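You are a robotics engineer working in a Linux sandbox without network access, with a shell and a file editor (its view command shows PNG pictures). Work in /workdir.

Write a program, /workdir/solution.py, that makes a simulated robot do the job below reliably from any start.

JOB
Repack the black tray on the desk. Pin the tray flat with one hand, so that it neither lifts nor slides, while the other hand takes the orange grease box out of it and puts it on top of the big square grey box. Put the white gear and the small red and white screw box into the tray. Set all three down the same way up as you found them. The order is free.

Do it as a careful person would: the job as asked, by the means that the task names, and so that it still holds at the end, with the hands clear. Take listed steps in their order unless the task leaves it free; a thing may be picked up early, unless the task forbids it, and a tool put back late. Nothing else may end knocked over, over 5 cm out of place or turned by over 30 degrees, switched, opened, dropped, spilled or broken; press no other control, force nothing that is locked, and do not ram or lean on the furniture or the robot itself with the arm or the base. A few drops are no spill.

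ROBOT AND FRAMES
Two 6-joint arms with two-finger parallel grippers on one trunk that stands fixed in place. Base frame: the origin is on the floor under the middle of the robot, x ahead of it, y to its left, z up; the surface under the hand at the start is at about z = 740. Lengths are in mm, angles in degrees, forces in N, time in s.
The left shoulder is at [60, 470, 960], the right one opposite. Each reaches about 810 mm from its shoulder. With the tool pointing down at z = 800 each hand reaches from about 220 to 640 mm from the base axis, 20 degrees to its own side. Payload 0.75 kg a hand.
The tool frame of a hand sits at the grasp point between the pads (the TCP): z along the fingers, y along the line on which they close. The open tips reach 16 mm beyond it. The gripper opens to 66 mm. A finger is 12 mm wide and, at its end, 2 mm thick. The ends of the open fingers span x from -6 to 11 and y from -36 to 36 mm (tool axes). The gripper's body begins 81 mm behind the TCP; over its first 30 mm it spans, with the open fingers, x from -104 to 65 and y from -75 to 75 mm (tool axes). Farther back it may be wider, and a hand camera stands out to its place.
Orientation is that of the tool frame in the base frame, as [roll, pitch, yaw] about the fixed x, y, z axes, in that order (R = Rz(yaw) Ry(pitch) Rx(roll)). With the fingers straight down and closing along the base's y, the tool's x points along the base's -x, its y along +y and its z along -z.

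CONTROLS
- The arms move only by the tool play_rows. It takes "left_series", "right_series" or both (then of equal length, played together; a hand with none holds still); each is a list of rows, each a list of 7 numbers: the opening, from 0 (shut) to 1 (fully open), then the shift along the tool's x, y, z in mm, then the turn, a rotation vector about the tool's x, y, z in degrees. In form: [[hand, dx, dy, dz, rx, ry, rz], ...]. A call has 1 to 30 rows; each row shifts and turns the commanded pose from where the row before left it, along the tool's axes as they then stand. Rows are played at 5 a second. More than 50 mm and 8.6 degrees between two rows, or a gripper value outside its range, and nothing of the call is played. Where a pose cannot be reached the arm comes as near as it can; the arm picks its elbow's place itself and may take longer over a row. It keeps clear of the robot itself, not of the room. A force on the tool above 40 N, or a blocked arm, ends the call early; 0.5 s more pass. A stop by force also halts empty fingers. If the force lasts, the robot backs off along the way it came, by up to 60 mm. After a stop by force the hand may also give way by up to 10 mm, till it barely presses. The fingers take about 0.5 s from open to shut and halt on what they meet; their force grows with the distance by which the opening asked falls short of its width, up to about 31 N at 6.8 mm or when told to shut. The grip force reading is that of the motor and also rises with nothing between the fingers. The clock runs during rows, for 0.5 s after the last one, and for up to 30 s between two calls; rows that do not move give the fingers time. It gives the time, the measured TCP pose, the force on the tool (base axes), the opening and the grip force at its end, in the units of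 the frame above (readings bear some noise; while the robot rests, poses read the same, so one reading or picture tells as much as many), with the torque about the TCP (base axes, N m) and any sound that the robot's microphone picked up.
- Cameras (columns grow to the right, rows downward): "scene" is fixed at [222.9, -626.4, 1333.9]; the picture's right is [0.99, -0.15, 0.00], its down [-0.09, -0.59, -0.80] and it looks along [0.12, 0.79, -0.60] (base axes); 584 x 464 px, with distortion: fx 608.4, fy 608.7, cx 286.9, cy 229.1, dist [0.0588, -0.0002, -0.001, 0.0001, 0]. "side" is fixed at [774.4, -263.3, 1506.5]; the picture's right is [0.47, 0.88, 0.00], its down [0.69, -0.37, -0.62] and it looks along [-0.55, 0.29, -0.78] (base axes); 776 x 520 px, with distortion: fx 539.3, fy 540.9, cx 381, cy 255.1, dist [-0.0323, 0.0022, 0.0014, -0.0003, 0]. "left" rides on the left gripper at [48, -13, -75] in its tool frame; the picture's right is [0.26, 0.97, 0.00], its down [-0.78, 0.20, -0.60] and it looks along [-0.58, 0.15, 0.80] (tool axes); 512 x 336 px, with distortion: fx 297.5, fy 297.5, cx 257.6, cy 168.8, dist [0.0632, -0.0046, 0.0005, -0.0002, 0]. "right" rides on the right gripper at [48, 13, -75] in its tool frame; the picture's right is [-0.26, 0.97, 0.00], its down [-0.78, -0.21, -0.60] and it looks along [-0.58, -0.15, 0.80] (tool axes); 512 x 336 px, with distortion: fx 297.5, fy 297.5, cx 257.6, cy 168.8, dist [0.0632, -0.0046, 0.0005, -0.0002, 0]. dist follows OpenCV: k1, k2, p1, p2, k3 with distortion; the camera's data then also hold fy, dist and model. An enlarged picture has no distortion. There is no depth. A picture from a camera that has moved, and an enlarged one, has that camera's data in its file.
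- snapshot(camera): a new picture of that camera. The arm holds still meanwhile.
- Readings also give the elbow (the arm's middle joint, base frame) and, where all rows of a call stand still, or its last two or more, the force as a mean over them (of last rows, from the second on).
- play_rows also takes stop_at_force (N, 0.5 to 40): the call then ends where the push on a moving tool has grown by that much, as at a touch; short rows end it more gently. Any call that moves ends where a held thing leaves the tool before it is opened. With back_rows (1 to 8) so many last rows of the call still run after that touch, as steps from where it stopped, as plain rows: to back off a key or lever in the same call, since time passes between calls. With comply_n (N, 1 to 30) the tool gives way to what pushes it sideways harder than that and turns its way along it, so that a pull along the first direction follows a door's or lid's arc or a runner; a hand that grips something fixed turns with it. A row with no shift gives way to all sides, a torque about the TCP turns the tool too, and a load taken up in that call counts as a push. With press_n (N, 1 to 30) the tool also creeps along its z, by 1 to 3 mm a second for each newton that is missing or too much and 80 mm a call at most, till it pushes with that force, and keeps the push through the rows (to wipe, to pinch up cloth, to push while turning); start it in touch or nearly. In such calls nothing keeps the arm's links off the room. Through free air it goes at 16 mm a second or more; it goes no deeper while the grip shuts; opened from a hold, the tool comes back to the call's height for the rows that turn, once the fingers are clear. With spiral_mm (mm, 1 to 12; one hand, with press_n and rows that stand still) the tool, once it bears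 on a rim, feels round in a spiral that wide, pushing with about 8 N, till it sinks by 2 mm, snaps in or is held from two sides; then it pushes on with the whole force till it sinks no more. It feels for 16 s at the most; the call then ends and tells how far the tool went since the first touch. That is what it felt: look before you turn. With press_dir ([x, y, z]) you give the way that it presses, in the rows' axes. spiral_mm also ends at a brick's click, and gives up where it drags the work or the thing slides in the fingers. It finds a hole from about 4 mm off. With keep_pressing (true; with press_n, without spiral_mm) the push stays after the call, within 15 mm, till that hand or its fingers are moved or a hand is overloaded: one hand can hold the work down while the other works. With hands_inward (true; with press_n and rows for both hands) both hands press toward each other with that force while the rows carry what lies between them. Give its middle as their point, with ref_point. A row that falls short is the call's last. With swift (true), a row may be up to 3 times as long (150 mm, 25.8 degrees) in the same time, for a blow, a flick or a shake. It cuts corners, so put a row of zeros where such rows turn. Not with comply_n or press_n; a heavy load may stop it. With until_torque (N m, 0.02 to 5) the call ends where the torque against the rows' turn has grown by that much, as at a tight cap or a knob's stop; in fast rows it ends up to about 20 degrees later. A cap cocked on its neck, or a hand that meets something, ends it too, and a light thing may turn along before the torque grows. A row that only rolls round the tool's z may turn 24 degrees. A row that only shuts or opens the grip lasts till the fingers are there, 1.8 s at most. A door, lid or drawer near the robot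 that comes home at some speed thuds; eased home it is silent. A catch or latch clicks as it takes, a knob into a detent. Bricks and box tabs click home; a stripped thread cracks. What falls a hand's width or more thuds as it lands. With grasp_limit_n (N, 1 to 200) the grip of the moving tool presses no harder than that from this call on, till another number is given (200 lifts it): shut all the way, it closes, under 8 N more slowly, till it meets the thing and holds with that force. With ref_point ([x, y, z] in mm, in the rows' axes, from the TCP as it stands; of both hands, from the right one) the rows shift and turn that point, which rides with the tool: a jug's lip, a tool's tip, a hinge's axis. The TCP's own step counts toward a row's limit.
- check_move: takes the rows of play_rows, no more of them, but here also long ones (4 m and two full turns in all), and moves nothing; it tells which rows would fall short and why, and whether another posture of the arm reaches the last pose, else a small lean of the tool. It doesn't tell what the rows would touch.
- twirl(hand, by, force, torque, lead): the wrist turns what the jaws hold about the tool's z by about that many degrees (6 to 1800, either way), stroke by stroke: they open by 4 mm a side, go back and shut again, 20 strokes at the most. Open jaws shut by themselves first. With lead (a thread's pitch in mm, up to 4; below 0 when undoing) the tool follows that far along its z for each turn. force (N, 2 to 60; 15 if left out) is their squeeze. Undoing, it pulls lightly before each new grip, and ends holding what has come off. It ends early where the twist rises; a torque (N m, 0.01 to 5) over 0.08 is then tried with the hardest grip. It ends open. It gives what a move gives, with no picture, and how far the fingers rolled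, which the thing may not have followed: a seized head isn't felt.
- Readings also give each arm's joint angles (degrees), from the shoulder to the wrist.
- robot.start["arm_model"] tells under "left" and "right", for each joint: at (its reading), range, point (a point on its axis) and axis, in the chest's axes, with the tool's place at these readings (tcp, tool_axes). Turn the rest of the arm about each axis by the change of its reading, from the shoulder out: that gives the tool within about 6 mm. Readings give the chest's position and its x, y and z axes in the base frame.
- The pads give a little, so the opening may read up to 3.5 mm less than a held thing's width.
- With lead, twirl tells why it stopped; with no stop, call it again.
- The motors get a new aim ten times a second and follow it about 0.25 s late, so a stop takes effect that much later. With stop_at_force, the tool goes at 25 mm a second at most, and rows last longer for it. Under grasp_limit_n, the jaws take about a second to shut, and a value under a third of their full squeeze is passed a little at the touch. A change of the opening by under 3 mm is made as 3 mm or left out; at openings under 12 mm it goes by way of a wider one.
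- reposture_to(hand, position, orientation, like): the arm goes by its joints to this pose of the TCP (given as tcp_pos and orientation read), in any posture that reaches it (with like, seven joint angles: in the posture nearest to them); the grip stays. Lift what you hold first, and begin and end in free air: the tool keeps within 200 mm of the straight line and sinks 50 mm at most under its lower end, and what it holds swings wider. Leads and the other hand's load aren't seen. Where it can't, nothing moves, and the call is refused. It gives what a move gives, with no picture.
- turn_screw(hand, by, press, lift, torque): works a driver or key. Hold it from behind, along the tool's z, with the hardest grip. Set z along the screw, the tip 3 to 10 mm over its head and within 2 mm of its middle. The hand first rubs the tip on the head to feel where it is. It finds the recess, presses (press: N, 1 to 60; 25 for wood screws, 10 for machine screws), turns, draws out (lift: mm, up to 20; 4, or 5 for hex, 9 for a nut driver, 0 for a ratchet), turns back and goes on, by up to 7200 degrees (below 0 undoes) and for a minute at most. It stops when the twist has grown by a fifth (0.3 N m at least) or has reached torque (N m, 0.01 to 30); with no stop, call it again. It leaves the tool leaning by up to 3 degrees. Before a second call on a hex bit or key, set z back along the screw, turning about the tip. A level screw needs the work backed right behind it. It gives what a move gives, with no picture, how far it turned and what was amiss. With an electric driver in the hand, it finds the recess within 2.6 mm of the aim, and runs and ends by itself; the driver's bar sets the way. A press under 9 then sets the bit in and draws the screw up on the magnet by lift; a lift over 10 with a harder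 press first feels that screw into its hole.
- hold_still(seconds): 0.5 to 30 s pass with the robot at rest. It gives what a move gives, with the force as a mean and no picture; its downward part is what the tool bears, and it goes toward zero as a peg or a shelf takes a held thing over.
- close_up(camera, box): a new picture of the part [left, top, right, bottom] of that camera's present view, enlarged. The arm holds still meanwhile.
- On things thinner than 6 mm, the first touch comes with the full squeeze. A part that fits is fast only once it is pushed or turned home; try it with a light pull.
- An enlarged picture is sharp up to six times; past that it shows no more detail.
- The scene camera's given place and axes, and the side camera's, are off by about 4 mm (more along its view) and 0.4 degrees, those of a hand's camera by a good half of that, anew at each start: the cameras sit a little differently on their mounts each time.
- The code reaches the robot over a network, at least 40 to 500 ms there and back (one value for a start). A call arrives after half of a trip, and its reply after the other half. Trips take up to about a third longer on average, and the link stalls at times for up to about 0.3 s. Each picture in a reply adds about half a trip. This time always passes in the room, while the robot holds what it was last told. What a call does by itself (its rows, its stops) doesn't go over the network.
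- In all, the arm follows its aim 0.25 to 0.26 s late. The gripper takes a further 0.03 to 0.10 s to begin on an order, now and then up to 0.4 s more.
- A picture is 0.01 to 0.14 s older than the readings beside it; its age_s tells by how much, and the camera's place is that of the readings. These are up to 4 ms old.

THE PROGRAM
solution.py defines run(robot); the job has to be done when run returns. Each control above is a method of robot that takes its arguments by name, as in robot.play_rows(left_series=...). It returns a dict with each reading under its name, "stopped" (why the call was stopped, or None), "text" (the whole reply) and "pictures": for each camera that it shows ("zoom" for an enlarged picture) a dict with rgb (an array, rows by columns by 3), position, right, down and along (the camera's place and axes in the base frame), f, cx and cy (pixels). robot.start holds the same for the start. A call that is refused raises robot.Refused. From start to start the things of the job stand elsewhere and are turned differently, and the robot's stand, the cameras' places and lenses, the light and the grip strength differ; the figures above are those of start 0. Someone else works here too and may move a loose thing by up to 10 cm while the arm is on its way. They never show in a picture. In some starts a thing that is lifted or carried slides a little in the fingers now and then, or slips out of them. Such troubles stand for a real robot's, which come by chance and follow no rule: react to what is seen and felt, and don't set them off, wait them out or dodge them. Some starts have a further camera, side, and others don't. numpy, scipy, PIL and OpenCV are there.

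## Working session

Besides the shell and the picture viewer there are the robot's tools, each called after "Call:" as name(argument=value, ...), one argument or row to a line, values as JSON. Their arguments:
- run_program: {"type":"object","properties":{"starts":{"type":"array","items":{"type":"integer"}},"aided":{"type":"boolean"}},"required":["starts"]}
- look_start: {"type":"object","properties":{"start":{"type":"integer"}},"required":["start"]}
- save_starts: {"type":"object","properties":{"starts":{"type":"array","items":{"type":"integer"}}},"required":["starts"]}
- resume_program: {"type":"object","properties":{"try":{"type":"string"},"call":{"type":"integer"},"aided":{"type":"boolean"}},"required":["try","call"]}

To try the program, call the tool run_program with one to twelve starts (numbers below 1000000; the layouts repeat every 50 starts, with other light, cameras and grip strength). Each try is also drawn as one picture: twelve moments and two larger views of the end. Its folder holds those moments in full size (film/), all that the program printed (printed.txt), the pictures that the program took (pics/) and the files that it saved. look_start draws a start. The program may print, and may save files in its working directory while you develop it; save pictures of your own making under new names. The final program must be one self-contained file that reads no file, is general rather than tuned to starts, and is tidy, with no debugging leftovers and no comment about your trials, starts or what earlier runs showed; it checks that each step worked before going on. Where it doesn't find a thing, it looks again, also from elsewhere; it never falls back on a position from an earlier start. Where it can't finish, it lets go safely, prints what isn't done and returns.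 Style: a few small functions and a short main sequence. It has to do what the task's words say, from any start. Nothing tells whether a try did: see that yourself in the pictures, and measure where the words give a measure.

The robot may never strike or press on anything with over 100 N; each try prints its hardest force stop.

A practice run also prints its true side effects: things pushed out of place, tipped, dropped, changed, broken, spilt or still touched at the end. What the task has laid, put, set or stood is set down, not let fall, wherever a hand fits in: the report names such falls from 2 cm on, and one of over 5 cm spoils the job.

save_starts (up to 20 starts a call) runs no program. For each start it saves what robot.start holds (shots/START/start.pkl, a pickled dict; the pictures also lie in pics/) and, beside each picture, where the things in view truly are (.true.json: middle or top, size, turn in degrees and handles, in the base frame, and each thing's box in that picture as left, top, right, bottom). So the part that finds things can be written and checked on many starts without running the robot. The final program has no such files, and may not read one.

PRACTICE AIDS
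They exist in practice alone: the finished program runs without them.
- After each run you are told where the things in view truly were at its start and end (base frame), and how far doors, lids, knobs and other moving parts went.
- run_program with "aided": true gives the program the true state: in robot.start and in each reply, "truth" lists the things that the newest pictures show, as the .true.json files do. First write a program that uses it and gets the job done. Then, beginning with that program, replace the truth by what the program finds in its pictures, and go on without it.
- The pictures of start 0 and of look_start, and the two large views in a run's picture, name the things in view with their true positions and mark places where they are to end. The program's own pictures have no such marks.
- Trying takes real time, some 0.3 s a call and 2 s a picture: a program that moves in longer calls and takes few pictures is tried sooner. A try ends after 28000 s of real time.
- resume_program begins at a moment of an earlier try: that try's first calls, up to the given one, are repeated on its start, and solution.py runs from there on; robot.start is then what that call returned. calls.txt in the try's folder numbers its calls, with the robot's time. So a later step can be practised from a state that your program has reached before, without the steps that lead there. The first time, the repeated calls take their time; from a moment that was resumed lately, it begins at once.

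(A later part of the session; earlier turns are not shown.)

```bash
cd /workdir/dev; cat p/c_arm.py; cat p/e_job.py
```

```text
# ---------------------------------------------------------------- arms

UPPER_ARM, FOREARM, TOOL, ELBOW_KINK = 305.85, 300., 200., 11.23
JOINT_RANGE = np.array([[-30, -70, 30, -160, 5, -172], [130, 70, 160, 160, 124, 172]])
DEAD_BAND = np.array([.15, 1.15, .45, .17, .22, .17])      # how far each joint trails its command
BLOCKED = 12.                                               # the risk of a pose that hits something
STRAIGHT = 46.                                              # below this elbow angle, friction can stop the arm
PIN_FORCE = 8
STILL = [[0.] * 6]


def steps(tcp, axes):
    """The shifts and turns, in the tool's axes, from each pose to the next."""
    back = np.swapaxes(axes[:-1], 1, 2)
    return (back @ np.diff(tcp, axis=0)[..., None])[..., 0], Rotation.from_matrix(back @ axes[1:]).as_rotvec(degrees=True)


class Arm:
    def __init__(self, robot, world, name):
        self.robot, self.world, self.name = robot, world, name
        self.side = 1 if name == 'right' else -1
        self.shoulder = np.array([60., -470 * self.side, 960])
        self.slack, self.opening = np.zeros(6), OPEN
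        self.partner, self.pushing = None, False
        self.held = self.hold = None       # the thing in the fingers, and the hand's pose in that thing's axes
        self.taken_at = None
        self.note(robot.start)

    def note(self, reply):
        """Take in the readings."""
        self.width = reply[self.name + '_gripper_width']
        axes = Rotation.from_euler('xyz', reply[self.name + '_orientation'], degrees=True).as_matrix()
        self.q = self.inverse(np.array(reply[self.name + '_tcp_pos']), axes)

    def forward(self, q):
        """The TCP, the tool's axes and the elbow at these joint angles."""
        waist, shoulder, elbow, roll, pitch, spin = np.moveaxis(q, -1, 0)
        joint = self.shoulder + UPPER_ARM * rot('ZY', self.side * waist, shoulder + ELBOW_KINK)[..., 2]
        forearm = rot('ZY', self.side * waist, shoulder + elbow)
        axes = forearm @ rot('ZYZ', self.side * roll, pitch, self.side * spin)
        return joint + FOREARM * forearm[..., 2] + TOOL * axes[..., 2], axes, joint

    def inverse(self, tcp, axes):
        def acos(c):
            return np.degrees(np.arccos(np.clip(c, -1, 1)))

        def atan(y, x):
            return self.side * np.degrees(np.arctan2(y, x))
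        wrist = tcp - TOOL * axes[..., 2] - self.shoulder
        d = np.linalg.norm(wrist, axis=-1)
        waist = atan(wrist[..., 1], wrist[..., 0])
        shoulder = acos(wrist[..., 2] / d) - acos((UPPER_ARM**2 + d**2 - FOREARM**2) / (2 * UPPER_ARM * d)) - ELBOW_KINK
        elbow = acos((d**2 - UPPER_ARM**2 - FOREARM**2) / (2 * UPPER_ARM * FOREARM)) + ELBOW_KINK
        W = rot('YZ', -shoulder - elbow, -self.side * waist) @ axes
        return np.stack([waist, shoulder, elbow, atan(W[..., 1, 2], W[..., 0, 2]), acos(W[..., 2, 2]),
                         atan(W[..., 2, 1], -W[..., 2, 0])], -1)

    def truly(self, q, state=None):
        """The same as forward, with the errors of the readings allowed for."""
        error = self.world.error(self.name, state)
        tcp, axes, elbow = self.forward(q + error[6:12])
        return tcp + error[12:], axes, elbow

    def joints(self, poses):
        """The joint readings at which the hand truly has these poses."""
        error = self.world.error(self.name)
        return self.inverse(poses[..., :3] - error[12:], tool_axes(poses)) - error[6:12]

    def poses(self, q):
        return self.unwound(pose_of(*self.truly(q)[:2]))

    def pose(self):
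        return self.poses(self.q)

    def unwound(self, poses):
        """The same poses with headings between which the wrist can turn."""
        wrist = poses[..., :3] - TOOL * tool_axes(poses)[..., 2] - self.shoulder
        ahead = np.degrees(np.arctan2(wrist[..., 1], wrist[..., 0]))
        poses = poses.copy()
        poses[..., 3] = ahead + wrap(poses[..., 3] - ahead)
        return poses

    def balls(self, poses, width, load=()):
        """Balls that cover the fingers (the first 24), the hand, its load and the arm."""
        hand = [(a * (4 + .07 * s), b * (width / 2 + 1.5 + .18 * s), 16 - s, 1.5 + .18 * s)
                for s, a, b in grid([2, 12, 24, 38, 55, 72], [-1, 1], [-1, 1])]
        hand += [(x, y, -89, 15) for x, y in grid([-11, 7], np.linspace(-62, 62, 6))]
        hand += [(50, 13 * self.side, -82, 13), (30, 13 * self.side, -86, 9), (-88, -10, -117, 27), (-88, 10, -117, 27),
                 (-52, 0, -120, 22), (-12, 0, -122, 32), (0, 0, -160, 34), (0, 0, -205, 42)]
        hand = np.array(hand + [(*point, 0) for point in load])
        centres = poses[..., None, :3] + hand[:, :3] @ np.swapaxes(tool_axes(poses), -1, -2)
        tcp, axes, elbow = self.truly(self.joints(poses))
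        links = [np.linspace(elbow, end, 6, axis=-2) for end in (tcp - TOOL * axes[..., 2], self.shoulder)]
        return Balls(np.concatenate([centres, *links], -2), np.r_[hand[:, 3], 45, 40, 36, 34, 34, 40, [50] * 6])

    def holds(self):
        return bool(self.held) and self.width > min(self.held.size[:2]) - 12

    def shape(self):
        return self.balls(self.pose(), self.width)

    def risk(self, poses, width, obstacles, load=()):
        """Near 0 for a pose well clear of obstacles and joint limits, 1 for each graze, and steeply more beyond."""
        q = self.joints(poses)
        spare = np.minimum(q - JOINT_RANGE[0], JOINT_RANGE[1] - q).min(-1)
        balls = self.balls(poses[spare > 0], width, load)
        gaps = [1.5 * spare[spare > 0]]
        for obstacle in obstacles:
            gap = obstacle.distance(balls.centres) - balls.radii
            gaps += [gap[:, :12].min(1) + 3, gap[:, 12:].min(1) - 4]
        risk, gaps = 3 * BLOCKED - spare, np.array(gaps)
        risk[spare > 0] = np.where(gaps < 0, 1 - 2 * gaps, np.exp(-np.abs(gaps) / 8)).sum(0)
        return risk + np.exp((STRAIGHT - q[..., 2]) / 4).clip(0, BLOCKED / 2)

    def send(self, rows, **options):
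        for k in range(0, len(rows), 30):
            series = [[self.opening / OPEN, *row] for row in rows[k:k + 30]]
            reply = self.robot.play_rows(**{self.name + '_series': series}, **options)
            self.note(reply)
            self.partner.note(reply)
            if reply['stopped']:
                self.slack, self.partner.slack = np.zeros((2, 6))
                raise (Overload if 'force' in reply['stopped'] else Setback)(reply['stopped'])
            if 'out of reach' in reply['text']:
                raise Setback(f'the {self.name} hand falls short')

    def move(self, corners, step=25, pressing=False):
        """Go straight from corner to corner."""
        corners = np.vstack([self.pose(), corners])
        self.follow(np.linspace(corners[:-1], corners[1:], 80, axis=1).reshape(-1, 6), step, pressing)

    def lead(self, path):
        """Commands that take the joints along a path, each led by its dead band."""
        yield self.q + self.slack
        for q, change in zip(path[1:], np.diff(path, axis=0)):
            self.slack = np.clip(self.slack + 8 * change, -DEAD_BAND, DEAD_BAND)
            yield q + self.slack

    def follow(self, poses, step, pressing=False, tries=8):
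        """Go along a path at so many mm a row.

        As a stretched arm draws in, its friction can read as a force that stops it. It then goes on from there.
        """
        path = self.joints(poses)
        aims = np.array(list(self.lead(path)))
        shifts, turns = (np.linalg.norm(part, axis=1) for part in steps(*self.forward(aims)[:2]))
        rows = np.cumsum(np.r_[0, np.maximum(shifts, 4 * turns) / step])
        marks = np.linspace(0, rows[-1], int(rows[-1]) + 2)
        aims = np.array([np.interp(marks, rows, angles) for angles in aims.T]).T
        self.world.drift(self.name, min(np.abs(path[-1] - path[0]).max() / 200, .15))
        try:
            self.send(np.hstack(steps(*self.forward(aims)[:2])).tolist() + STILL)
        except Overload:
            if pressing or not tries or self.q[2] > min(STRAIGHT + 5, path[-1, 2] + 1):
                raise
            if self.partner.pushing:
                self.partner.press_down()
            self.follow(np.vstack([self.pose(), poses[np.abs(path - self.q).max(1).argmin():]]), step, tries=tries - 1)
        if pressing:
            self.slack = aims[-1] - self.q

    def sink(self, pose, below=0):
        """Go down to a pose, or so far below it, in short steps. False if the hand is held up before."""
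        stride = np.clip(np.linalg.norm(pose[:2] - self.shoulder[:2]) / 50, 6.5, 9)      # a folded arm is stiffer
        while (height := self.pose()[2] - pose[2] + below) > 2.5:
            step = min(height, stride)
            self.move(pose + (height - below - step) * UP, 6, pressing=True)
            if step > 6 and height - (self.pose()[2] - pose[2] + below) < step / 3:
                return False
            if step < 6:
                break
        return True

    def push_direction(self, slant):
        """Down, and a little toward the shoulder, since the arm gives way outward under an upward load."""
        inward = (self.shoulder - self.pose()[:3]) * [1, 1, 0]
        return np.r_[slant * inward / np.linalg.norm(inward), 0, 0, 0] - UP

    def press_down(self):
        """Press down until the hand sinks no more, and go on pressing until it rises."""
        self.pushing = True
        for _ in range(3):
            before, way = self.pose(), self.push_direction(.37)[:3]
            self.send(STILL * 8, press_n=PIN_FORCE, press_dir=(way @ tool_axes(before)).tolist(), keep_pressing=True)
            if before[2] - self.pose()[2] < 1.5:
                break

    def rise(self, height):
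        """Go up by so much, in more than one go if the hand was pressing. A push ends briskly, so as not to drag."""
        way, step = (-self.push_direction(.5), 45) if self.pushing else (UP, 10)
        goal, self.pushing = self.pose() + height * way, False
        for _ in range(3):
            if self.pose()[2] < goal[2] - min(8, height / 2):
                self.move(goal, step)

    def grip(self, opening):
        if opening != self.opening:
            self.opening = opening
            self.send(STILL * 3)


# ---------------------------------------------------------------- the job

PARKED = {'left': np.array([240., 300, 1020, -50, 0, 0]), 'right': np.array([140., -240, 1020, 60, 0, 0])}
OVERVIEWS = [('left', [260, 90, 940, 0, 0, 5]), ('left', [250, 200, 950, -20, 0, -15]), ('right', [250, -80, 950, 20, 0, -15]),
             ('left', [230, 10, 950, -20, 0, -20]), ('right', [280, -160, 980, 0, 0, 0]), ('right', [270, 20, 940, 40, 0, 5])]
TARGETS = {GREASE: GREY, SCREWS: TRAY, GEAR: TRAY}


class Cell:
    """The robot with its two arms, and what it knows of the desk."""

    def __init__(self, robot):
        self.robot, self.world = robot, World()
        self.room, self.relay = furniture(0, 0)[:2], None
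        self.left, self.right = self.arms = [Arm(robot, self.world, name) for name in PARKED]
        self.fixed = [name for name in ('scene', 'side') if name in robot.start['pictures']]
        self.left.partner, self.right.partner = self.right, self.left
        self.relays = dict.fromkeys(TARGETS, 0)

    def obstacles(self, but=None, arm=None):
        """The furniture, the things but one, and whichever arm is not this one."""
        others = [arm.partner.shape().grown(ELBOW_ROOM)] if arm else []
        return self.room + self.world.things(but) + others

    def travel(self, arm, goal, like=None):
        name, load = (arm.held.name, load_of(arm.held, arm.hold)) if arm.held else (None, ())
        path, risk = route(arm, arm.pose(), goal, self.obstacles(name, arm), arm.width, load, like)
        if risk > BLOCKED / 2:
            raise Setback(f'no clear way for the {arm.name} hand')
        arm.follow(path, 16 if arm.held else 25)

    def park(self, arm):
        if effort(arm.pose(), PARKED[arm.name]) > 60:
            self.travel(arm, PARKED[arm.name])

    def view(self, camera):
        picture = self.robot.snapshot(camera=camera)['pictures'][camera]
        for arm in self.arms:
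            if arm.held:
                self.world.put(arm.held.held_at(arm.pose(), arm.hold), 10, 10, 10)
        return View(self.world, camera, picture, self.arms)


def draw_back(cell):
    """Bring both hands from wherever they start to their places above the desk's near edge."""
    for arm in cell.arms:
        pose = arm.pose()
        arm.move([np.r_[min(pose[0], 260), pose[1], max(pose[2], 1000), pose[3:]], PARKED[arm.name]])


def views(cell):
    """Pictures of the whole desk: from the fixed cameras, then from the hands in several places."""
    yield from map(cell.view, cell.fixed)
    for name, pose in OVERVIEWS:
        arm = getattr(cell, name)
        cell.park(arm.partner)
        cell.travel(arm, np.array(pose, float))
        yield cell.view(name)
        yield cell.view('scene')


def survey(cell, names, pictures):
    """Search pictures for things until all are found. Gives those that are still missing."""
    missing = list(names)
    for view in pictures if missing else ():
        if view.camera in HANDS:
            align(view, but=missing)
        missing = [name for name in missing if not spot(cell, view, name)]
        if not missing:
            break
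    return missing


def spot(cell, view, name):
    """Look for a thing where it was last seen, then round about, then all over the desk."""
    world = cell.world
    if name in world.known and any(recognise(view, world.thing(name), reach) for reach in (20 * (name == TRAY), 110)):
        return True
    if not recognise(view, replace(SHAPES[name], x=420, y=60), 330):
        return False
    if name == TRAY and not cell.relay:
        anchor = landmark(world.thing(TRAY))
        cell.room, cell.relay = furniture(*anchor), relay(*anchor)
    return True


def find(cell, *names):
    missing = survey(cell, names, views(cell))
    if missing:
        raise Setback('cannot find the ' + ' or the '.join(missing))


def inspect(cell, arm, name):
    """Look at a thing from near by with this hand's camera; search for it if it is gone."""
    for _ in range(2):
        thing = cell.world.thing(name)
        cell.park(arm.partner)
        arm.grip(OPEN)
        cell.travel(arm, vantage(arm, thing, 200 + thing.size[0] / 2, cell.obstacles(arm=arm)))
        view = cell.view(arm.name)
        if recognise(view, thing, 130):
            align(view, but=[name])
            return
        find(cell, name)
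    raise Setback(f'the {arm.name} hand cannot see the {name}')


def sight(cell, arm, name):
    """Check with the hand's camera that a thing is about where it was."""
    view, thing = cell.view(arm.name), cell.world.thing(name)
    seen = recognise(view, thing, 0) or recognise(view, thing, 30)
    if not seen or np.linalg.norm(cell.world.thing(name).origin - thing.origin) > 20:
        raise Setback(f'the {name} is not under the {arm.name} hand')
    return cell.world.thing(name)


def take(cell, arm, thing, grasp):
    """Take the thing, correcting the grasp by what the hand's camera sees on the way down."""
    width, opening, height = GRIPS[thing.name]
    hold = thing.local_hand(grasp)
    opening, clear = min(opening + .4 * abs(hold[4]), OPEN), thing.size[2] - height + 5 + .45 * abs(hold[4])
    arm.grip(opening)
    cell.travel(arm, grasp + (LIFT + 10) * UP)
    for above in (clear + 12, clear):
        thing = sight(cell, arm, thing.name)
        grasp = arm.unwound(thing.place_hand(hold))
        arm.move(grasp + above * UP, 8)
    for _ in range(3):
        if abs((arm.pose() - grasp)[:3] @ tool_axes(grasp * [1, 1, 1, 1, 0, 0])[:, 1]) > (opening - width) / 4:
            arm.move([grasp + (clear + 14) * UP, grasp + clear * UP], 8)
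    feel = 6 * (thing.name == GEAR)     # the gear is so flat that the tips first feel for the desk
    arm.sink(grasp, feel)
    if arm.pose()[2] > grasp[2] + 6:
        raise Setback(f'the fingers do not get down beside the {thing.name}')
    if feel:
        arm.move(arm.pose() + 2 * UP)
    arm.grip(0)
    if abs(arm.width - width + 2) > 7:
        raise Setback(f'the fingers missed the {thing.name}')
    arm.held, arm.hold, arm.taken_at = thing, hold_on(thing, grasp + (arm.pose() - grasp) * UP), grasp
    arm.move(grasp + LIFT * UP, 10)


def set_down(cell, arm, pose, above):
    """Lower the held thing from so far above a pose until it stands, and let go."""
    thing = arm.held
    arm.move([pose + above * UP, pose + 16 * UP], 8)
    if arm.sink(pose, 16):
        raise Setback(f'the {thing.name} finds nothing to stand on')
    if arm.pose()[2] > pose[2] + 22:
        raise Setback(f'something is in the way of the {thing.name}')
    cell.world.put(replace(thing.held_at(pose, arm.hold), lean=0, tilt=0), 8)
    arm.move(arm.pose())
    arm.grip(GRIPS[thing.name][0] + LET_GO)
    arm.held = None
    arm.rise(LIFT + 5)


def transfer(cell, option, thing, target):
    """Carry out a plan, and see where the thing has come to stand."""
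    arm, pose, name = option.arm, option.landing, thing.name
    take(cell, arm, thing, option.grasp)
    cell.travel(arm, pose + clearance(target) * UP, option.path)
    view = cell.view(arm.name)
    if recognise(view, cell.world.thing(name), 0):
        arm.hold = cell.world.thing(name).local_hand(arm.pose())
    if target.name == GREY and (recognise(view, target, 0) or recognise(view, target, 130)):
        target = cell.world.thing(GREY)
    risk, pose = landing(arm, arm.hold, thing, target, cell.obstacles(name, arm), pose, 1 / 30)
    set_down(cell, arm, pose, clearance(target))
    recognise(cell.view(arm.name), cell.world.thing(name), 40)


def pin(cell, arm, pose):
    """Press the tray onto the desk with the shut fingers."""
    arm.grip(0)
    cell.travel(arm, pose + LIFT * UP)
    arm.move(pose + 25 * UP, 8)
    arm.move(pose + 10 * UP, 6)
    arm.press_down()
    if abs(arm.pose()[2] - pose[2]) > 14:
        raise Setback('the fingers missed the tray')


def shift(cell, name):
    """Put a thing in or on its target with one hand; the right hand first brings it nearer if that is much easier."""
    def best(arms, target):
        return plan(arms, cell.world.thing(name), target, cell.obstacles(name))
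    option = best(cell.arms, cell.world.thing(TARGETS[name]))
    nearer = option.risk > 2.8 + 4 * cell.relays[name] and best([cell.right], cell.relay).risk < min(option.risk + 1, BLOCKED)
    arm = cell.right if nearer else option.arm or cell.left
    inspect(cell, arm, name)
    target = cell.relay if nearer else cell.world.thing(TARGETS[name])
    option = best([arm], target)
    if not option.arm:
        raise Setback(f'no way to move the {name}')
    transfer(cell, option, cell.world.thing(name), target)
    cell.relays[name] += nearer


def unpack(cell):
    """Pin the tray with the right hand while the left moves the grease box onto the grey box."""
    left, right, world = cell.left, cell.right, cell.world
    inspect(cell, left, GREY)
    inspect(cell, right, GREASE)
    grease, grey, tray = map(world.thing, (GREASE, GREY, TRAY))
    option = plan_pinned(left, right, grease, grey, tray, cell.obstacles(GREASE))
    if option.arm:
        pin(cell, right, option.pin)
        transfer(cell, option, grease, grey)
        right.rise(LIFT)
    elif tray.outside(grease.origin) > 0:       # it is out already, and lies where the pinning arm would be
        shift(cell, GREASE)
    else:
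        raise Setback('no room for both hands at the tray')


def deliver(cell, name):
    find(cell, *(other for other in SHAPES if other in (name, TARGETS[name], TRAY) and other not in cell.world.known))
    if name == GREASE:
        unpack(cell)
    else:
        shift(cell, name)


def put_back(cell, arm):
    arm.rise(20)
    cell.travel(arm, arm.taken_at + LIFT * UP)
    set_down(cell, arm, arm.taken_at, LIFT)


def let_go(cell):
    """After a setback: set down what a hand still holds, and take both hands away."""
    for arm in cell.arms:
        if arm.holds() and not attempt(put_back, cell, arm) and arm.holds():
            arm.sink(arm.pose() * (1 - UP) + DESK * UP)
        if arm.held:
            below = arm.held.held_at(arm.pose(), arm.hold)
            cell.world.put(replace(SHAPES[below.name], x=below.x, y=below.y, yaw=below.yaw), 40)
            arm.held = None
        if arm.width > 10:
            arm.grip(max(arm.opening, min(arm.width + LET_GO, OPEN)))
        arm.rise(np.clip(860 - arm.pose()[2], 0, 70))
        attempt(Cell.park, cell, arm)
        arm.grip(OPEN)


def in_place(world, name):
    thing, target = world.thing(name), world.thing(TARGETS[name])
    return ({name, target.name} <= world.known and thing.axes[2, 2] > .99
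            and abs(thing.foot - target.seat) < 6 and target.outside(thing.origin) < -20)


def undone(cell):
    return [name for name in TARGETS if not in_place(cell.world, name)]


def get_ready(cell):
    missing = survey(cell, SHAPES, map(cell.view, cell.fixed))
    draw_back(cell)
    find(cell, *missing)


def take_stock(cell):
    """Take the hands away, and see where everything stands."""
    for arm in cell.arms:
        cell.park(arm)
    find(cell, *SHAPES)


def attempt(step, cell, *arguments):
    """Carry out a step, and tell whether it worked."""
    try:
        step(cell, *arguments)
    except (Setback, cell.robot.Refused) as setback:
        print(setback)
        return False
    return True


def run(robot):
    cell, setbacks = Cell(robot), dict.fromkeys(TARGETS, 0)
    attempt(get_ready, cell)
    for _ in range(18):
        if not undone(cell):
            break
        name = min(undone(cell), key=lambda name: setbacks[name] // 5)
        worked = attempt(deliver, cell, name)
        if not worked:
            setbacks[name] += 1
            attempt(let_go, cell)
        if not (worked and undone(cell)):
            attempt(take_stock, cell)
    for arm in cell.arms:
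        attempt(Cell.park, cell, arm)
    for name in undone(cell):
        print(f'not done: the {name} has not been put with the {TARGETS[name]}')
```

```bash
cd /workdir/dev; cat p/d_plan.py; cat build.sh; cat hooks.py
```

```text
# ---------------------------------------------------------------- planning

GRIPS = {GREASE: (40, 50, 18), SCREWS: (50, OPEN, 9), GEAR: (50, OPEN, 1.5)}   # width, opening, height of the tips
BAYS = {SCREWS: 42, GEAR: -42}      # how far left of the tray's middle each is best put
HEADROOM = 16                       # between a carried thing and the edge that it passes over
ELBOW_ROOM = 7                      # kept between the arms on top of the usual margin
LIFT = 45
LET_GO = 10                         # how far the fingers open to release
DICE = np.random.default_rng(0)


@dataclass
class Plan:
    risk: float
    arm: Arm = None
    grasp: np.ndarray = None
    landing: np.ndarray = None
    obstacles: list = None
    pin: np.ndarray = None
    path: np.ndarray = None


def by_risk(option):
    return option.risk


def effort(start, end):
    return np.linalg.norm((end - start) * [1, 1, 1, 1.5, 3, 3], axis=-1)


def route(arm, start, goal, obstacles, width, load=(), like=None):
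    """A path, bent at random until it is clear, and how much riskier it is than its ends.

    A load goes in straight lines, so that it stays level; an empty hand goes by its joints.
    """
    ends = np.array([start, goal])
    inherent = np.linspace(*arm.risk(ends, width, obstacles, load), 37)
    spread = np.outer([0, 1, 1, 0], [50, 50, 10, 20, 0, 0] if len(load) else [8, 8, 10, 15, 15, 25])
    best = np.linspace(*(ends if len(load) else arm.joints(ends)), 4)
    if like is not None:
        best[1:3] = like[48], like[96]
    blend = np.array([np.interp(np.linspace(0, 3, 145), range(4), corner) for corner in np.eye(4)]).T
    as_poses = np.asarray if len(load) else arm.poses
    for turn, scale in enumerate([0] + [1, .5, 1, .25] * 5):
        corners = best + scale * spread * DICE.normal(size=(30 if scale else 1, 4, 6))
        corners[0] = best
        paths = as_poses(blend[::4] @ corners)
        risks, strides = arm.risk(paths, width, obstacles, load), np.abs(np.diff(arm.joints(paths), axis=1))
        extra = (risks - inherent).max(1) + BLOCKED * (strides.max((1, 2)) > 35)
        k = np.argmin(extra + risks.mean(1) + strides.sum((1, 2)) / 500)
        best = corners[k]
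        if extra[k] < .15 + turn**2 / 100:
            break
    return as_poses(blend @ best), extra[k]


def grasps(arm, thing):
    """Poses that take a thing across its narrow side, and how awkward each is."""
    turns = np.arange(0, 360, 30) if thing.corner else np.array([0, 180]) + 90 * (thing.size[1] > thing.size[0])
    slides = [0] if thing.corner else np.linspace(-1, 1, 5) * max(thing.size[:2]) / 5
    leans = {GREASE: np.arange(-20, 21, 5), SCREWS: [-8, 0, 8], GEAR: [0]}[thing.name]
    slide, turn, lean, tilt = grid(slides, turns, leans, np.arange(-28, 43, 7)).T
    axes = rot('ZXY', turn, lean, 180 - tilt)
    sine = np.sin(np.radians(tilt))
    tips = np.c_[(slide + 4 * sine)[:, None] * rot('Z', turn)[:, :2, 0], GRIPS[thing.name][2] + 5.5 * np.abs(sine)]
    poses = thing.place_hand(np.c_[tips - TIPS * axes[..., 2], turn, lean, tilt])
    return arm.unwound(poses), np.abs(slide) / 150 + np.abs(lean) / 7 + (tilt / 70)**2


def hold_on(thing, grasp):
    """The hand's pose in a thing's axes, once the fingers have shut and squared it."""
    hold = thing.local_hand(grasp)
    square = hold * [1, 1, 1, 1, 0, 1]
    square[:3] += TIPS * (tool_axes(hold) - tool_axes(square))[:, 2]
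    return square


def load_of(thing, hold):
    """The corners of a held thing in the tool's axes."""
    return (thing.corners() - hold[:3]) @ tool_axes(hold)


def spots(thing, target, neighbours):
    """Places (x, y, yaw) for a thing in or on the target, and how poor each is."""
    places = grid(*(np.linspace(-.3, .3, 11) * side for side in target.size[:2]), np.arange(0, 360, 15))
    places = np.c_[target.place(places * [1, 1, 0])[:, :2], places[:, 2] + target.yaw]
    rims = places[:, None] + thing.corners()[::2] * (.85 if thing.corner else 1) @ rot('Z', -places[:, 2])
    gaps = np.min([-target.outside(rims) - target.wall] + [other.outside(rims) for other in neighbours], (0, 2))
    x, y, yaw = places.T
    if target.name == GREY:
        return places[gaps > 2], ((np.hypot(x - target.x, y - target.y) / 40)**2 + (8 - gaps) / 20)[gaps > 2]
    if target.name == TRAY:
        poor = np.exp((9 - gaps) / 5) + ((y - target.y - BAYS[thing.name]) / 35)**2
    else:       # the relay: off the mat's edge, midway between the arms, a box pointing at the left shoulder
        gaps = np.minimum(gaps, np.abs(y - target.y) - 36)
        poor = np.exp((9 - gaps) / 10) / 2 + (np.hypot(x - target.x + 20, y) / 55)**2
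        poor += (thing.name == SCREWS) * np.sin(np.radians(yaw + 60))**2
    return places[gaps > 9], poor[gaps > 9]


def landing(arm, hold, thing, target, obstacles, near, stay=1 / 600):
    """The risk of the best pose in which to set down a held thing, and that pose."""
    places, poor = spots(thing, target, [other for other in obstacles if other.name in {*SHAPES} - {target.name}])
    if not len(places):
        return BLOCKED, near
    tcp = rot('Z', places[:, 2]) @ hold[:3] + np.c_[places[:, :2], np.full(len(places), target.seat)]
    poses = arm.unwound(np.c_[tcp, hold[3:] + places[:, 2:] * [1, 0, 0]])
    risk = arm.risk(poses, GRIPS[thing.name][0] + LET_GO, obstacles) + poor + effort(near, poses) * stay
    return risk.min(), poses[risk.argmin()]


def options(arm, thing, target, obstacles):
    """Ways for an arm to take a thing and set it on the target, as far as the two ends go."""
    poses, risk = grasps(arm, thing)
    risk += arm.risk(poses, GRIPS[thing.name][1], obstacles)
    risk[risk < BLOCKED] += arm.risk(poses[risk < BLOCKED] + LIFT * UP, GRIPS[thing.name][1], obstacles) / 2
    order = np.argsort(risk)[:np.sum(risk < min(risk.min() + 4, BLOCKED))]
    _, kinds = np.unique(poses[order, 5 if thing.corner else 3:].round(), axis=0, return_index=True)
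    for k in order[np.sort(kinds)[:8]]:
        more, pose = landing(arm, hold_on(thing, poses[k]), thing, target, obstacles, poses[k])
        yield Plan(risk[k] + more, arm, poses[k], pose, obstacles)


def carriage(option, thing, target):
    """The route from above a plan's grasp to above its landing."""
    return route(option.arm, option.grasp + LIFT * UP, option.landing + clearance(target) * UP, option.obstacles,
                 GRIPS[thing.name][0], load_of(thing, hold_on(thing, option.grasp)))


def choose(candidates, thing, target):
    """The least risky plan, once the way between its ends is counted too."""
    best = Plan(BLOCKED)
    for option in sorted(candidates, key=by_risk)[:8]:
        if option.risk + .5 < best.risk:
            option.path, extra = carriage(option, thing, target)
            option.risk += extra
            best = min(best, option, key=by_risk)
    return best


def plan(arms, thing, target, obstacles):
    return choose([option for arm in arms for option in options(arm, thing, target, obstacles)], thing, target)


def clearance(target):
    return max(target.top, DESK + 32) + HEADROOM - target.seat


def pins(arm, tray):
    """Poses with the shut fingers slanting into the tray and resting on its rim, and how unsure each is."""
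    wall, along, inset, skew, slant, spin = grid(range(4), np.linspace(-1, 1, 9), [12, 19, 26], range(-60, 61, 20), [50, 60],
                                                 range(-120, 121, 30)).T
    depth, length = np.array(tray.size)[np.array([wall, wall + 1], int) % 2] / 2
    tips = (rot('Z', 90 * wall) @ np.c_[inset - depth, along * (length - 14), tray.size[2] + 6 - inset / 3][..., None])[..., 0]
    axes = rot('ZYZ', 90 * wall + skew, 180 - slant, spin)
    poses = pose_of(tray.place(tips - TIPS * axes[..., 2]), tray.axes @ axes)
    return arm.unwound(poses), 6 * np.exp(tray.margin(tips) / 8)


def plan_pinned(taker, pinner, thing, target, tray, obstacles):
    """A pose for one arm on the tray's rim, and a plan for the other that keeps clear of it."""
    poses, risks = pins(pinner, tray)
    around = replace(thing, size=np.add(thing.size, [10, 10, 0]))
    risks += pinner.risk(poses - 10 * UP, 0, [other for other in obstacles if other.name != TRAY] + [around])
    order = np.argsort(risks)[:min(np.sum(risks < BLOCKED / 2), 400)]
    poses, risks = poses[order], risks[order] + pinner.risk(poses[order] + LIFT * UP, 0, obstacles) / 2
    arms = [pinner.balls(pose, 0).grown(ELBOW_ROOM) for pose in poses]
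    free = list(options(taker, thing, target, obstacles))
    stages = np.reshape([[way.grasp, *carriage(way, thing, target)[0][::36], way.landing] for way in free], (-1, 7, 6))
    promise = risks + [(taker.risk(stages, GRIPS[thing.name][1], [arm]).clip(0, [BLOCKED, 6, 1, 1, 1, 1, 3]).sum(1)
                        + [option.risk for option in free]).min(initial=BLOCKED * 9) for arm in arms]
    return choose([replace(option, risk=option.risk + risks[k], pin=poses[k]) for k in np.argsort(promise)[:10]
                   for option in options(taker, thing, target, obstacles + [arms[k]])], thing, target)


def vantage(arm, thing, distance, obstacles):
    """A pose from which the hand's camera sees a thing between and beyond the fingers."""
    heading, tilt, far = grid(np.arange(-180, 180, 20), [-10, 5, 20], np.array([.8, 1, 1.25, 1.6]) * distance).T
    poses = np.c_[np.zeros((len(far), 3)), heading, 0 * tilt, tilt]
    seen = [48, 13 * arm.side, -75] + far[:, None] * [-.47, -.12 * arm.side, .87]
    poses[:, :3] = [thing.x, thing.y, thing.top] - (tool_axes(poses) @ seen[..., None])[..., 0]
    poses = arm.unwound(poses)
    risk = arm.risk(poses, OPEN, obstacles) * 3 + effort(arm.pose(), poses) / 600 + np.abs(far / distance - 1) + tilt / 60
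    return poses[risk.argmin()]
cd /workdir/dev; cat p/a_geo.py p/b_vis.py p/c_arm.py p/d_plan.py p/e_job.py > main.py
if [ "$1" = clean ]; then grep -v '#DBG' main.py > ../solution.py; else cat main.py hooks.py > ../solution.py; fi
python -m py_compile ../solution.py && wc -l main.py; rm -rf ../__pycache__


# ---- dev hooks
import pickle, traceback
np.set_printoptions(suppress=True, linewidth=200, precision=1)
TN = {TRAY: 'tool tray', GREASE: 'grease box', GREY: 'hotend box', SCREWS: 'screw box', GEAR: 'printed gear'}
DEV = {'truth': {}, 'n': 0, 'views': [], 't': 0, 'calls': 0}
def F(v, d=0): return '[' + ' '.join(f'{a:.{d}f}' for a in np.ravel(v)) + ']'
LOGF = open('log.txt', 'w')
_print = print
def L(*a): _print(f"{DEV['calls']:3d} {DEV['t']:5.0f}", *a, file=LOGF, flush=True)
class Spy:
    def __init__(s, robot): s._r = robot; s._see(robot.start)
    def _see(s, r):
        DEV['t'] = r.get('time_s', DEV['t']); DEV['reply'] = {**DEV.get('reply', {}), **r}; DEV['last'] = r
        for t in r.get('truth') or []:
            if 'centre' in t: DEV['truth'][t['name']] = t
    def __getattr__(s, k):
        f = getattr(s._r, k)
        if k in ('play_rows', 'snapshot', 'hold_still', 'check_move', 'close_up'):
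            def g(**a):
                r = f(**a); DEV['calls'] += 1; s._see(r)
                if r.get('stopped'): L('STOPPED', r['stopped'], {k: v for k, v in r.items() if 'force' in k})
                odd = [l for l in r.get('text', '').splitlines() if any(w in l.lower() for w in ('short', 'sound', 'thud', 'near', 'itself', 'longer'))]
                if odd: L('TEXT', ' | '.join(odd)[:300])
                if 'press_n' in a: L('press', {k: v for k, v in r.items() if 'right' in k and ('press' in k or 'mean' in k)})
                return r
            return g
        return f
_recognise = recognise
def recognise(view, thing, reach):
    recognise.dbg = []; fit.dbg = None; before = deepcopy(view.world)
    ok = _recognise(view, thing, reach); w = view.world; t = DEV['truth'].get(TN[thing.name]); e = ''
    if ok:
        n = w.thing(thing.name)
        e = 'at ' + F([n.x, n.y, n.foot, n.yaw]) + (F([n.lean, n.tilt]) if abs(n.lean) + abs(n.tilt) > .5 else '') + (' j ' + F(w.mean[SLOTS[view.camera]][6:], 1) if view.arm else '')
        if t: e += ' err ' + F([n.x - t['centre'][0], n.y - t['centre'][1], n.foot - t['foot_top_z'][0], wrap(n.yaw - t['yaw'], SYMMETRY[thing.name])], 1)
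    if t and t['foot_top_z'][1] - t['foot_top_z'][0] > thing.size[2] + 1.5 + 8 * (thing.name == GEAR): e += f" TILTED {t['foot_top_z']}"
    DEV['n'] += 1
    L(f"see#{DEV['n']}", view.camera, thing.name, reach, 'OK' if ok else 'NO', ' '.join('(%.2f %d %.2f %.0f %.2f)' % d for d in recognise.dbg), e)
    im = view.picture['rgb'][:, :, ::-1].copy()
    if fit.dbg:
        for a, b, s_, h_ in zip(*(recognise.fit if ok else fit.dbg)):
            if s_: cv2.line(im, tuple((a * 16).astype(int)), tuple((b * 16).astype(int)), (0, 255, 0) if h_ > .4 else (0, 0, 255), 1, cv2.LINE_AA, 4)
    cv2.putText(im, f"{DEV['n']} {view.camera} {thing.name} {ok}", (5, 20), 0, .6, (255, 255, 0), 2)
    cv2.imwrite(f"see{DEV['n']:02d}.jpg", im)
    DEV['views'].append(dict(camera=view.camera, picture={k: v for k, v in view.picture.items()}, world=(before.mean, before.cov, before.known),
                             thing=dict(thing.__dict__), reach=reach, ok=ok, truth=dict(DEV['truth']), q={a.name: a.q for a in DEV['cell'].arms}, width={a.name: a.width for a in DEV['cell'].arms}))
    return ok
_move = Arm.follow
def move(s, poses, step, pressing=False, **k):
    goal = poses[-1]
    _move(s, poses, step, pressing, **k); r = DEV['reply']
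    L('  move', s.name[0], F(goal), 'off', F(s.pose() - goal, 1), 'F', F(r[s.name + '_ft_force']), 'w %.1f' % s.width, 'P' * pressing, 'e%.0f' % s.q[2])
Arm.follow = move
def traced(cls, name, show):
    f = getattr(cls, name) if cls else globals()[name]
    def g(*a, **k):
        r = f(*a, **k); L(name, show(r, *a)); return r
    setattr(cls, name, g) if cls else globals().__setitem__(name, g)
traced(Arm, 'grip', lambda r, s, o: f"{s.name[0]} {o} -> {s.width} force {DEV['reply'][s.name + '_grip_force']}")
traced(Arm, 'press_down', lambda r, s: f"{F(s.pose(), 1)} F {F(DEV['reply'][s.name + '_ft_force'])}")
traced(None, 'plan_pinned', lambda r, *a: f"{r.risk:.1f} pin {F(r.pin)} grasp {F(r.grasp)} land {F(r.landing)}" if r.arm else 'NONE')
traced(None, 'transfer', lambda r, c, o, t, *a: f"{t.name} risk {o.risk:.1f} done")
def tray_truth(tag):
    r = DEV['last']; DEV['cell'].robot.snapshot(camera='right'); t = DEV['truth'][TN[TRAY]]
    L('TRAY', tag, t['centre'], t['yaw'], t['foot_top_z'], r.get('right_still pressing with'), F(DEV['cell'].right.pose(), 1), F(DEV['reply']['right_ft_force']), 'pic', DEV['calls']); DEV['views'].append(dict(tag=tag, picture=dict(DEV['last']['pictures']['right']), world=deepcopy((DEV['cell'].world.mean, DEV['cell'].world.cov, DEV['cell'].world.known)), truth=dict(DEV['truth']), q={a.name: a.q for a in DEV['cell'].arms}, width={a.name: a.width for a in DEV['cell'].arms}))
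def after(name, tag, cls=None):
    f = getattr(cls, name) if cls else globals()[name]
    def g(*a, **k):
        r = f(*a, **k)
        if 'truth' in DEV['reply'] and DEV['cell'].right.width < 5 and DEV['cell'].right.pose()[2] < 880: tray_truth(tag)
        return r
    setattr(cls, name, g) if cls else globals().__setitem__(name, g)
after('unpack', 'unpinned'); after('pin', 'pinned'); after('take', 'taken'); after('set_down', 'set')
_pd = Arm.press_down
def pd(s):
    if 'truth' in DEV['reply']: tray_truth('hover')
    _pd(s)
Arm.press_down = pd
def print(*a): L('PRINT', *a); _print(*a)
_Cell = Cell.__init__
def init(s, robot): _Cell(s, robot); DEV['cell'] = s
Cell.__init__ = init
_run = run
def run(robot):
    try: _run(Spy(robot))
    except Exception:
        L(traceback.format_exc()); _print(traceback.format_exc()[-200:])
    pickle.dump(DEV['views'], open('views.pkl', 'wb'))
```

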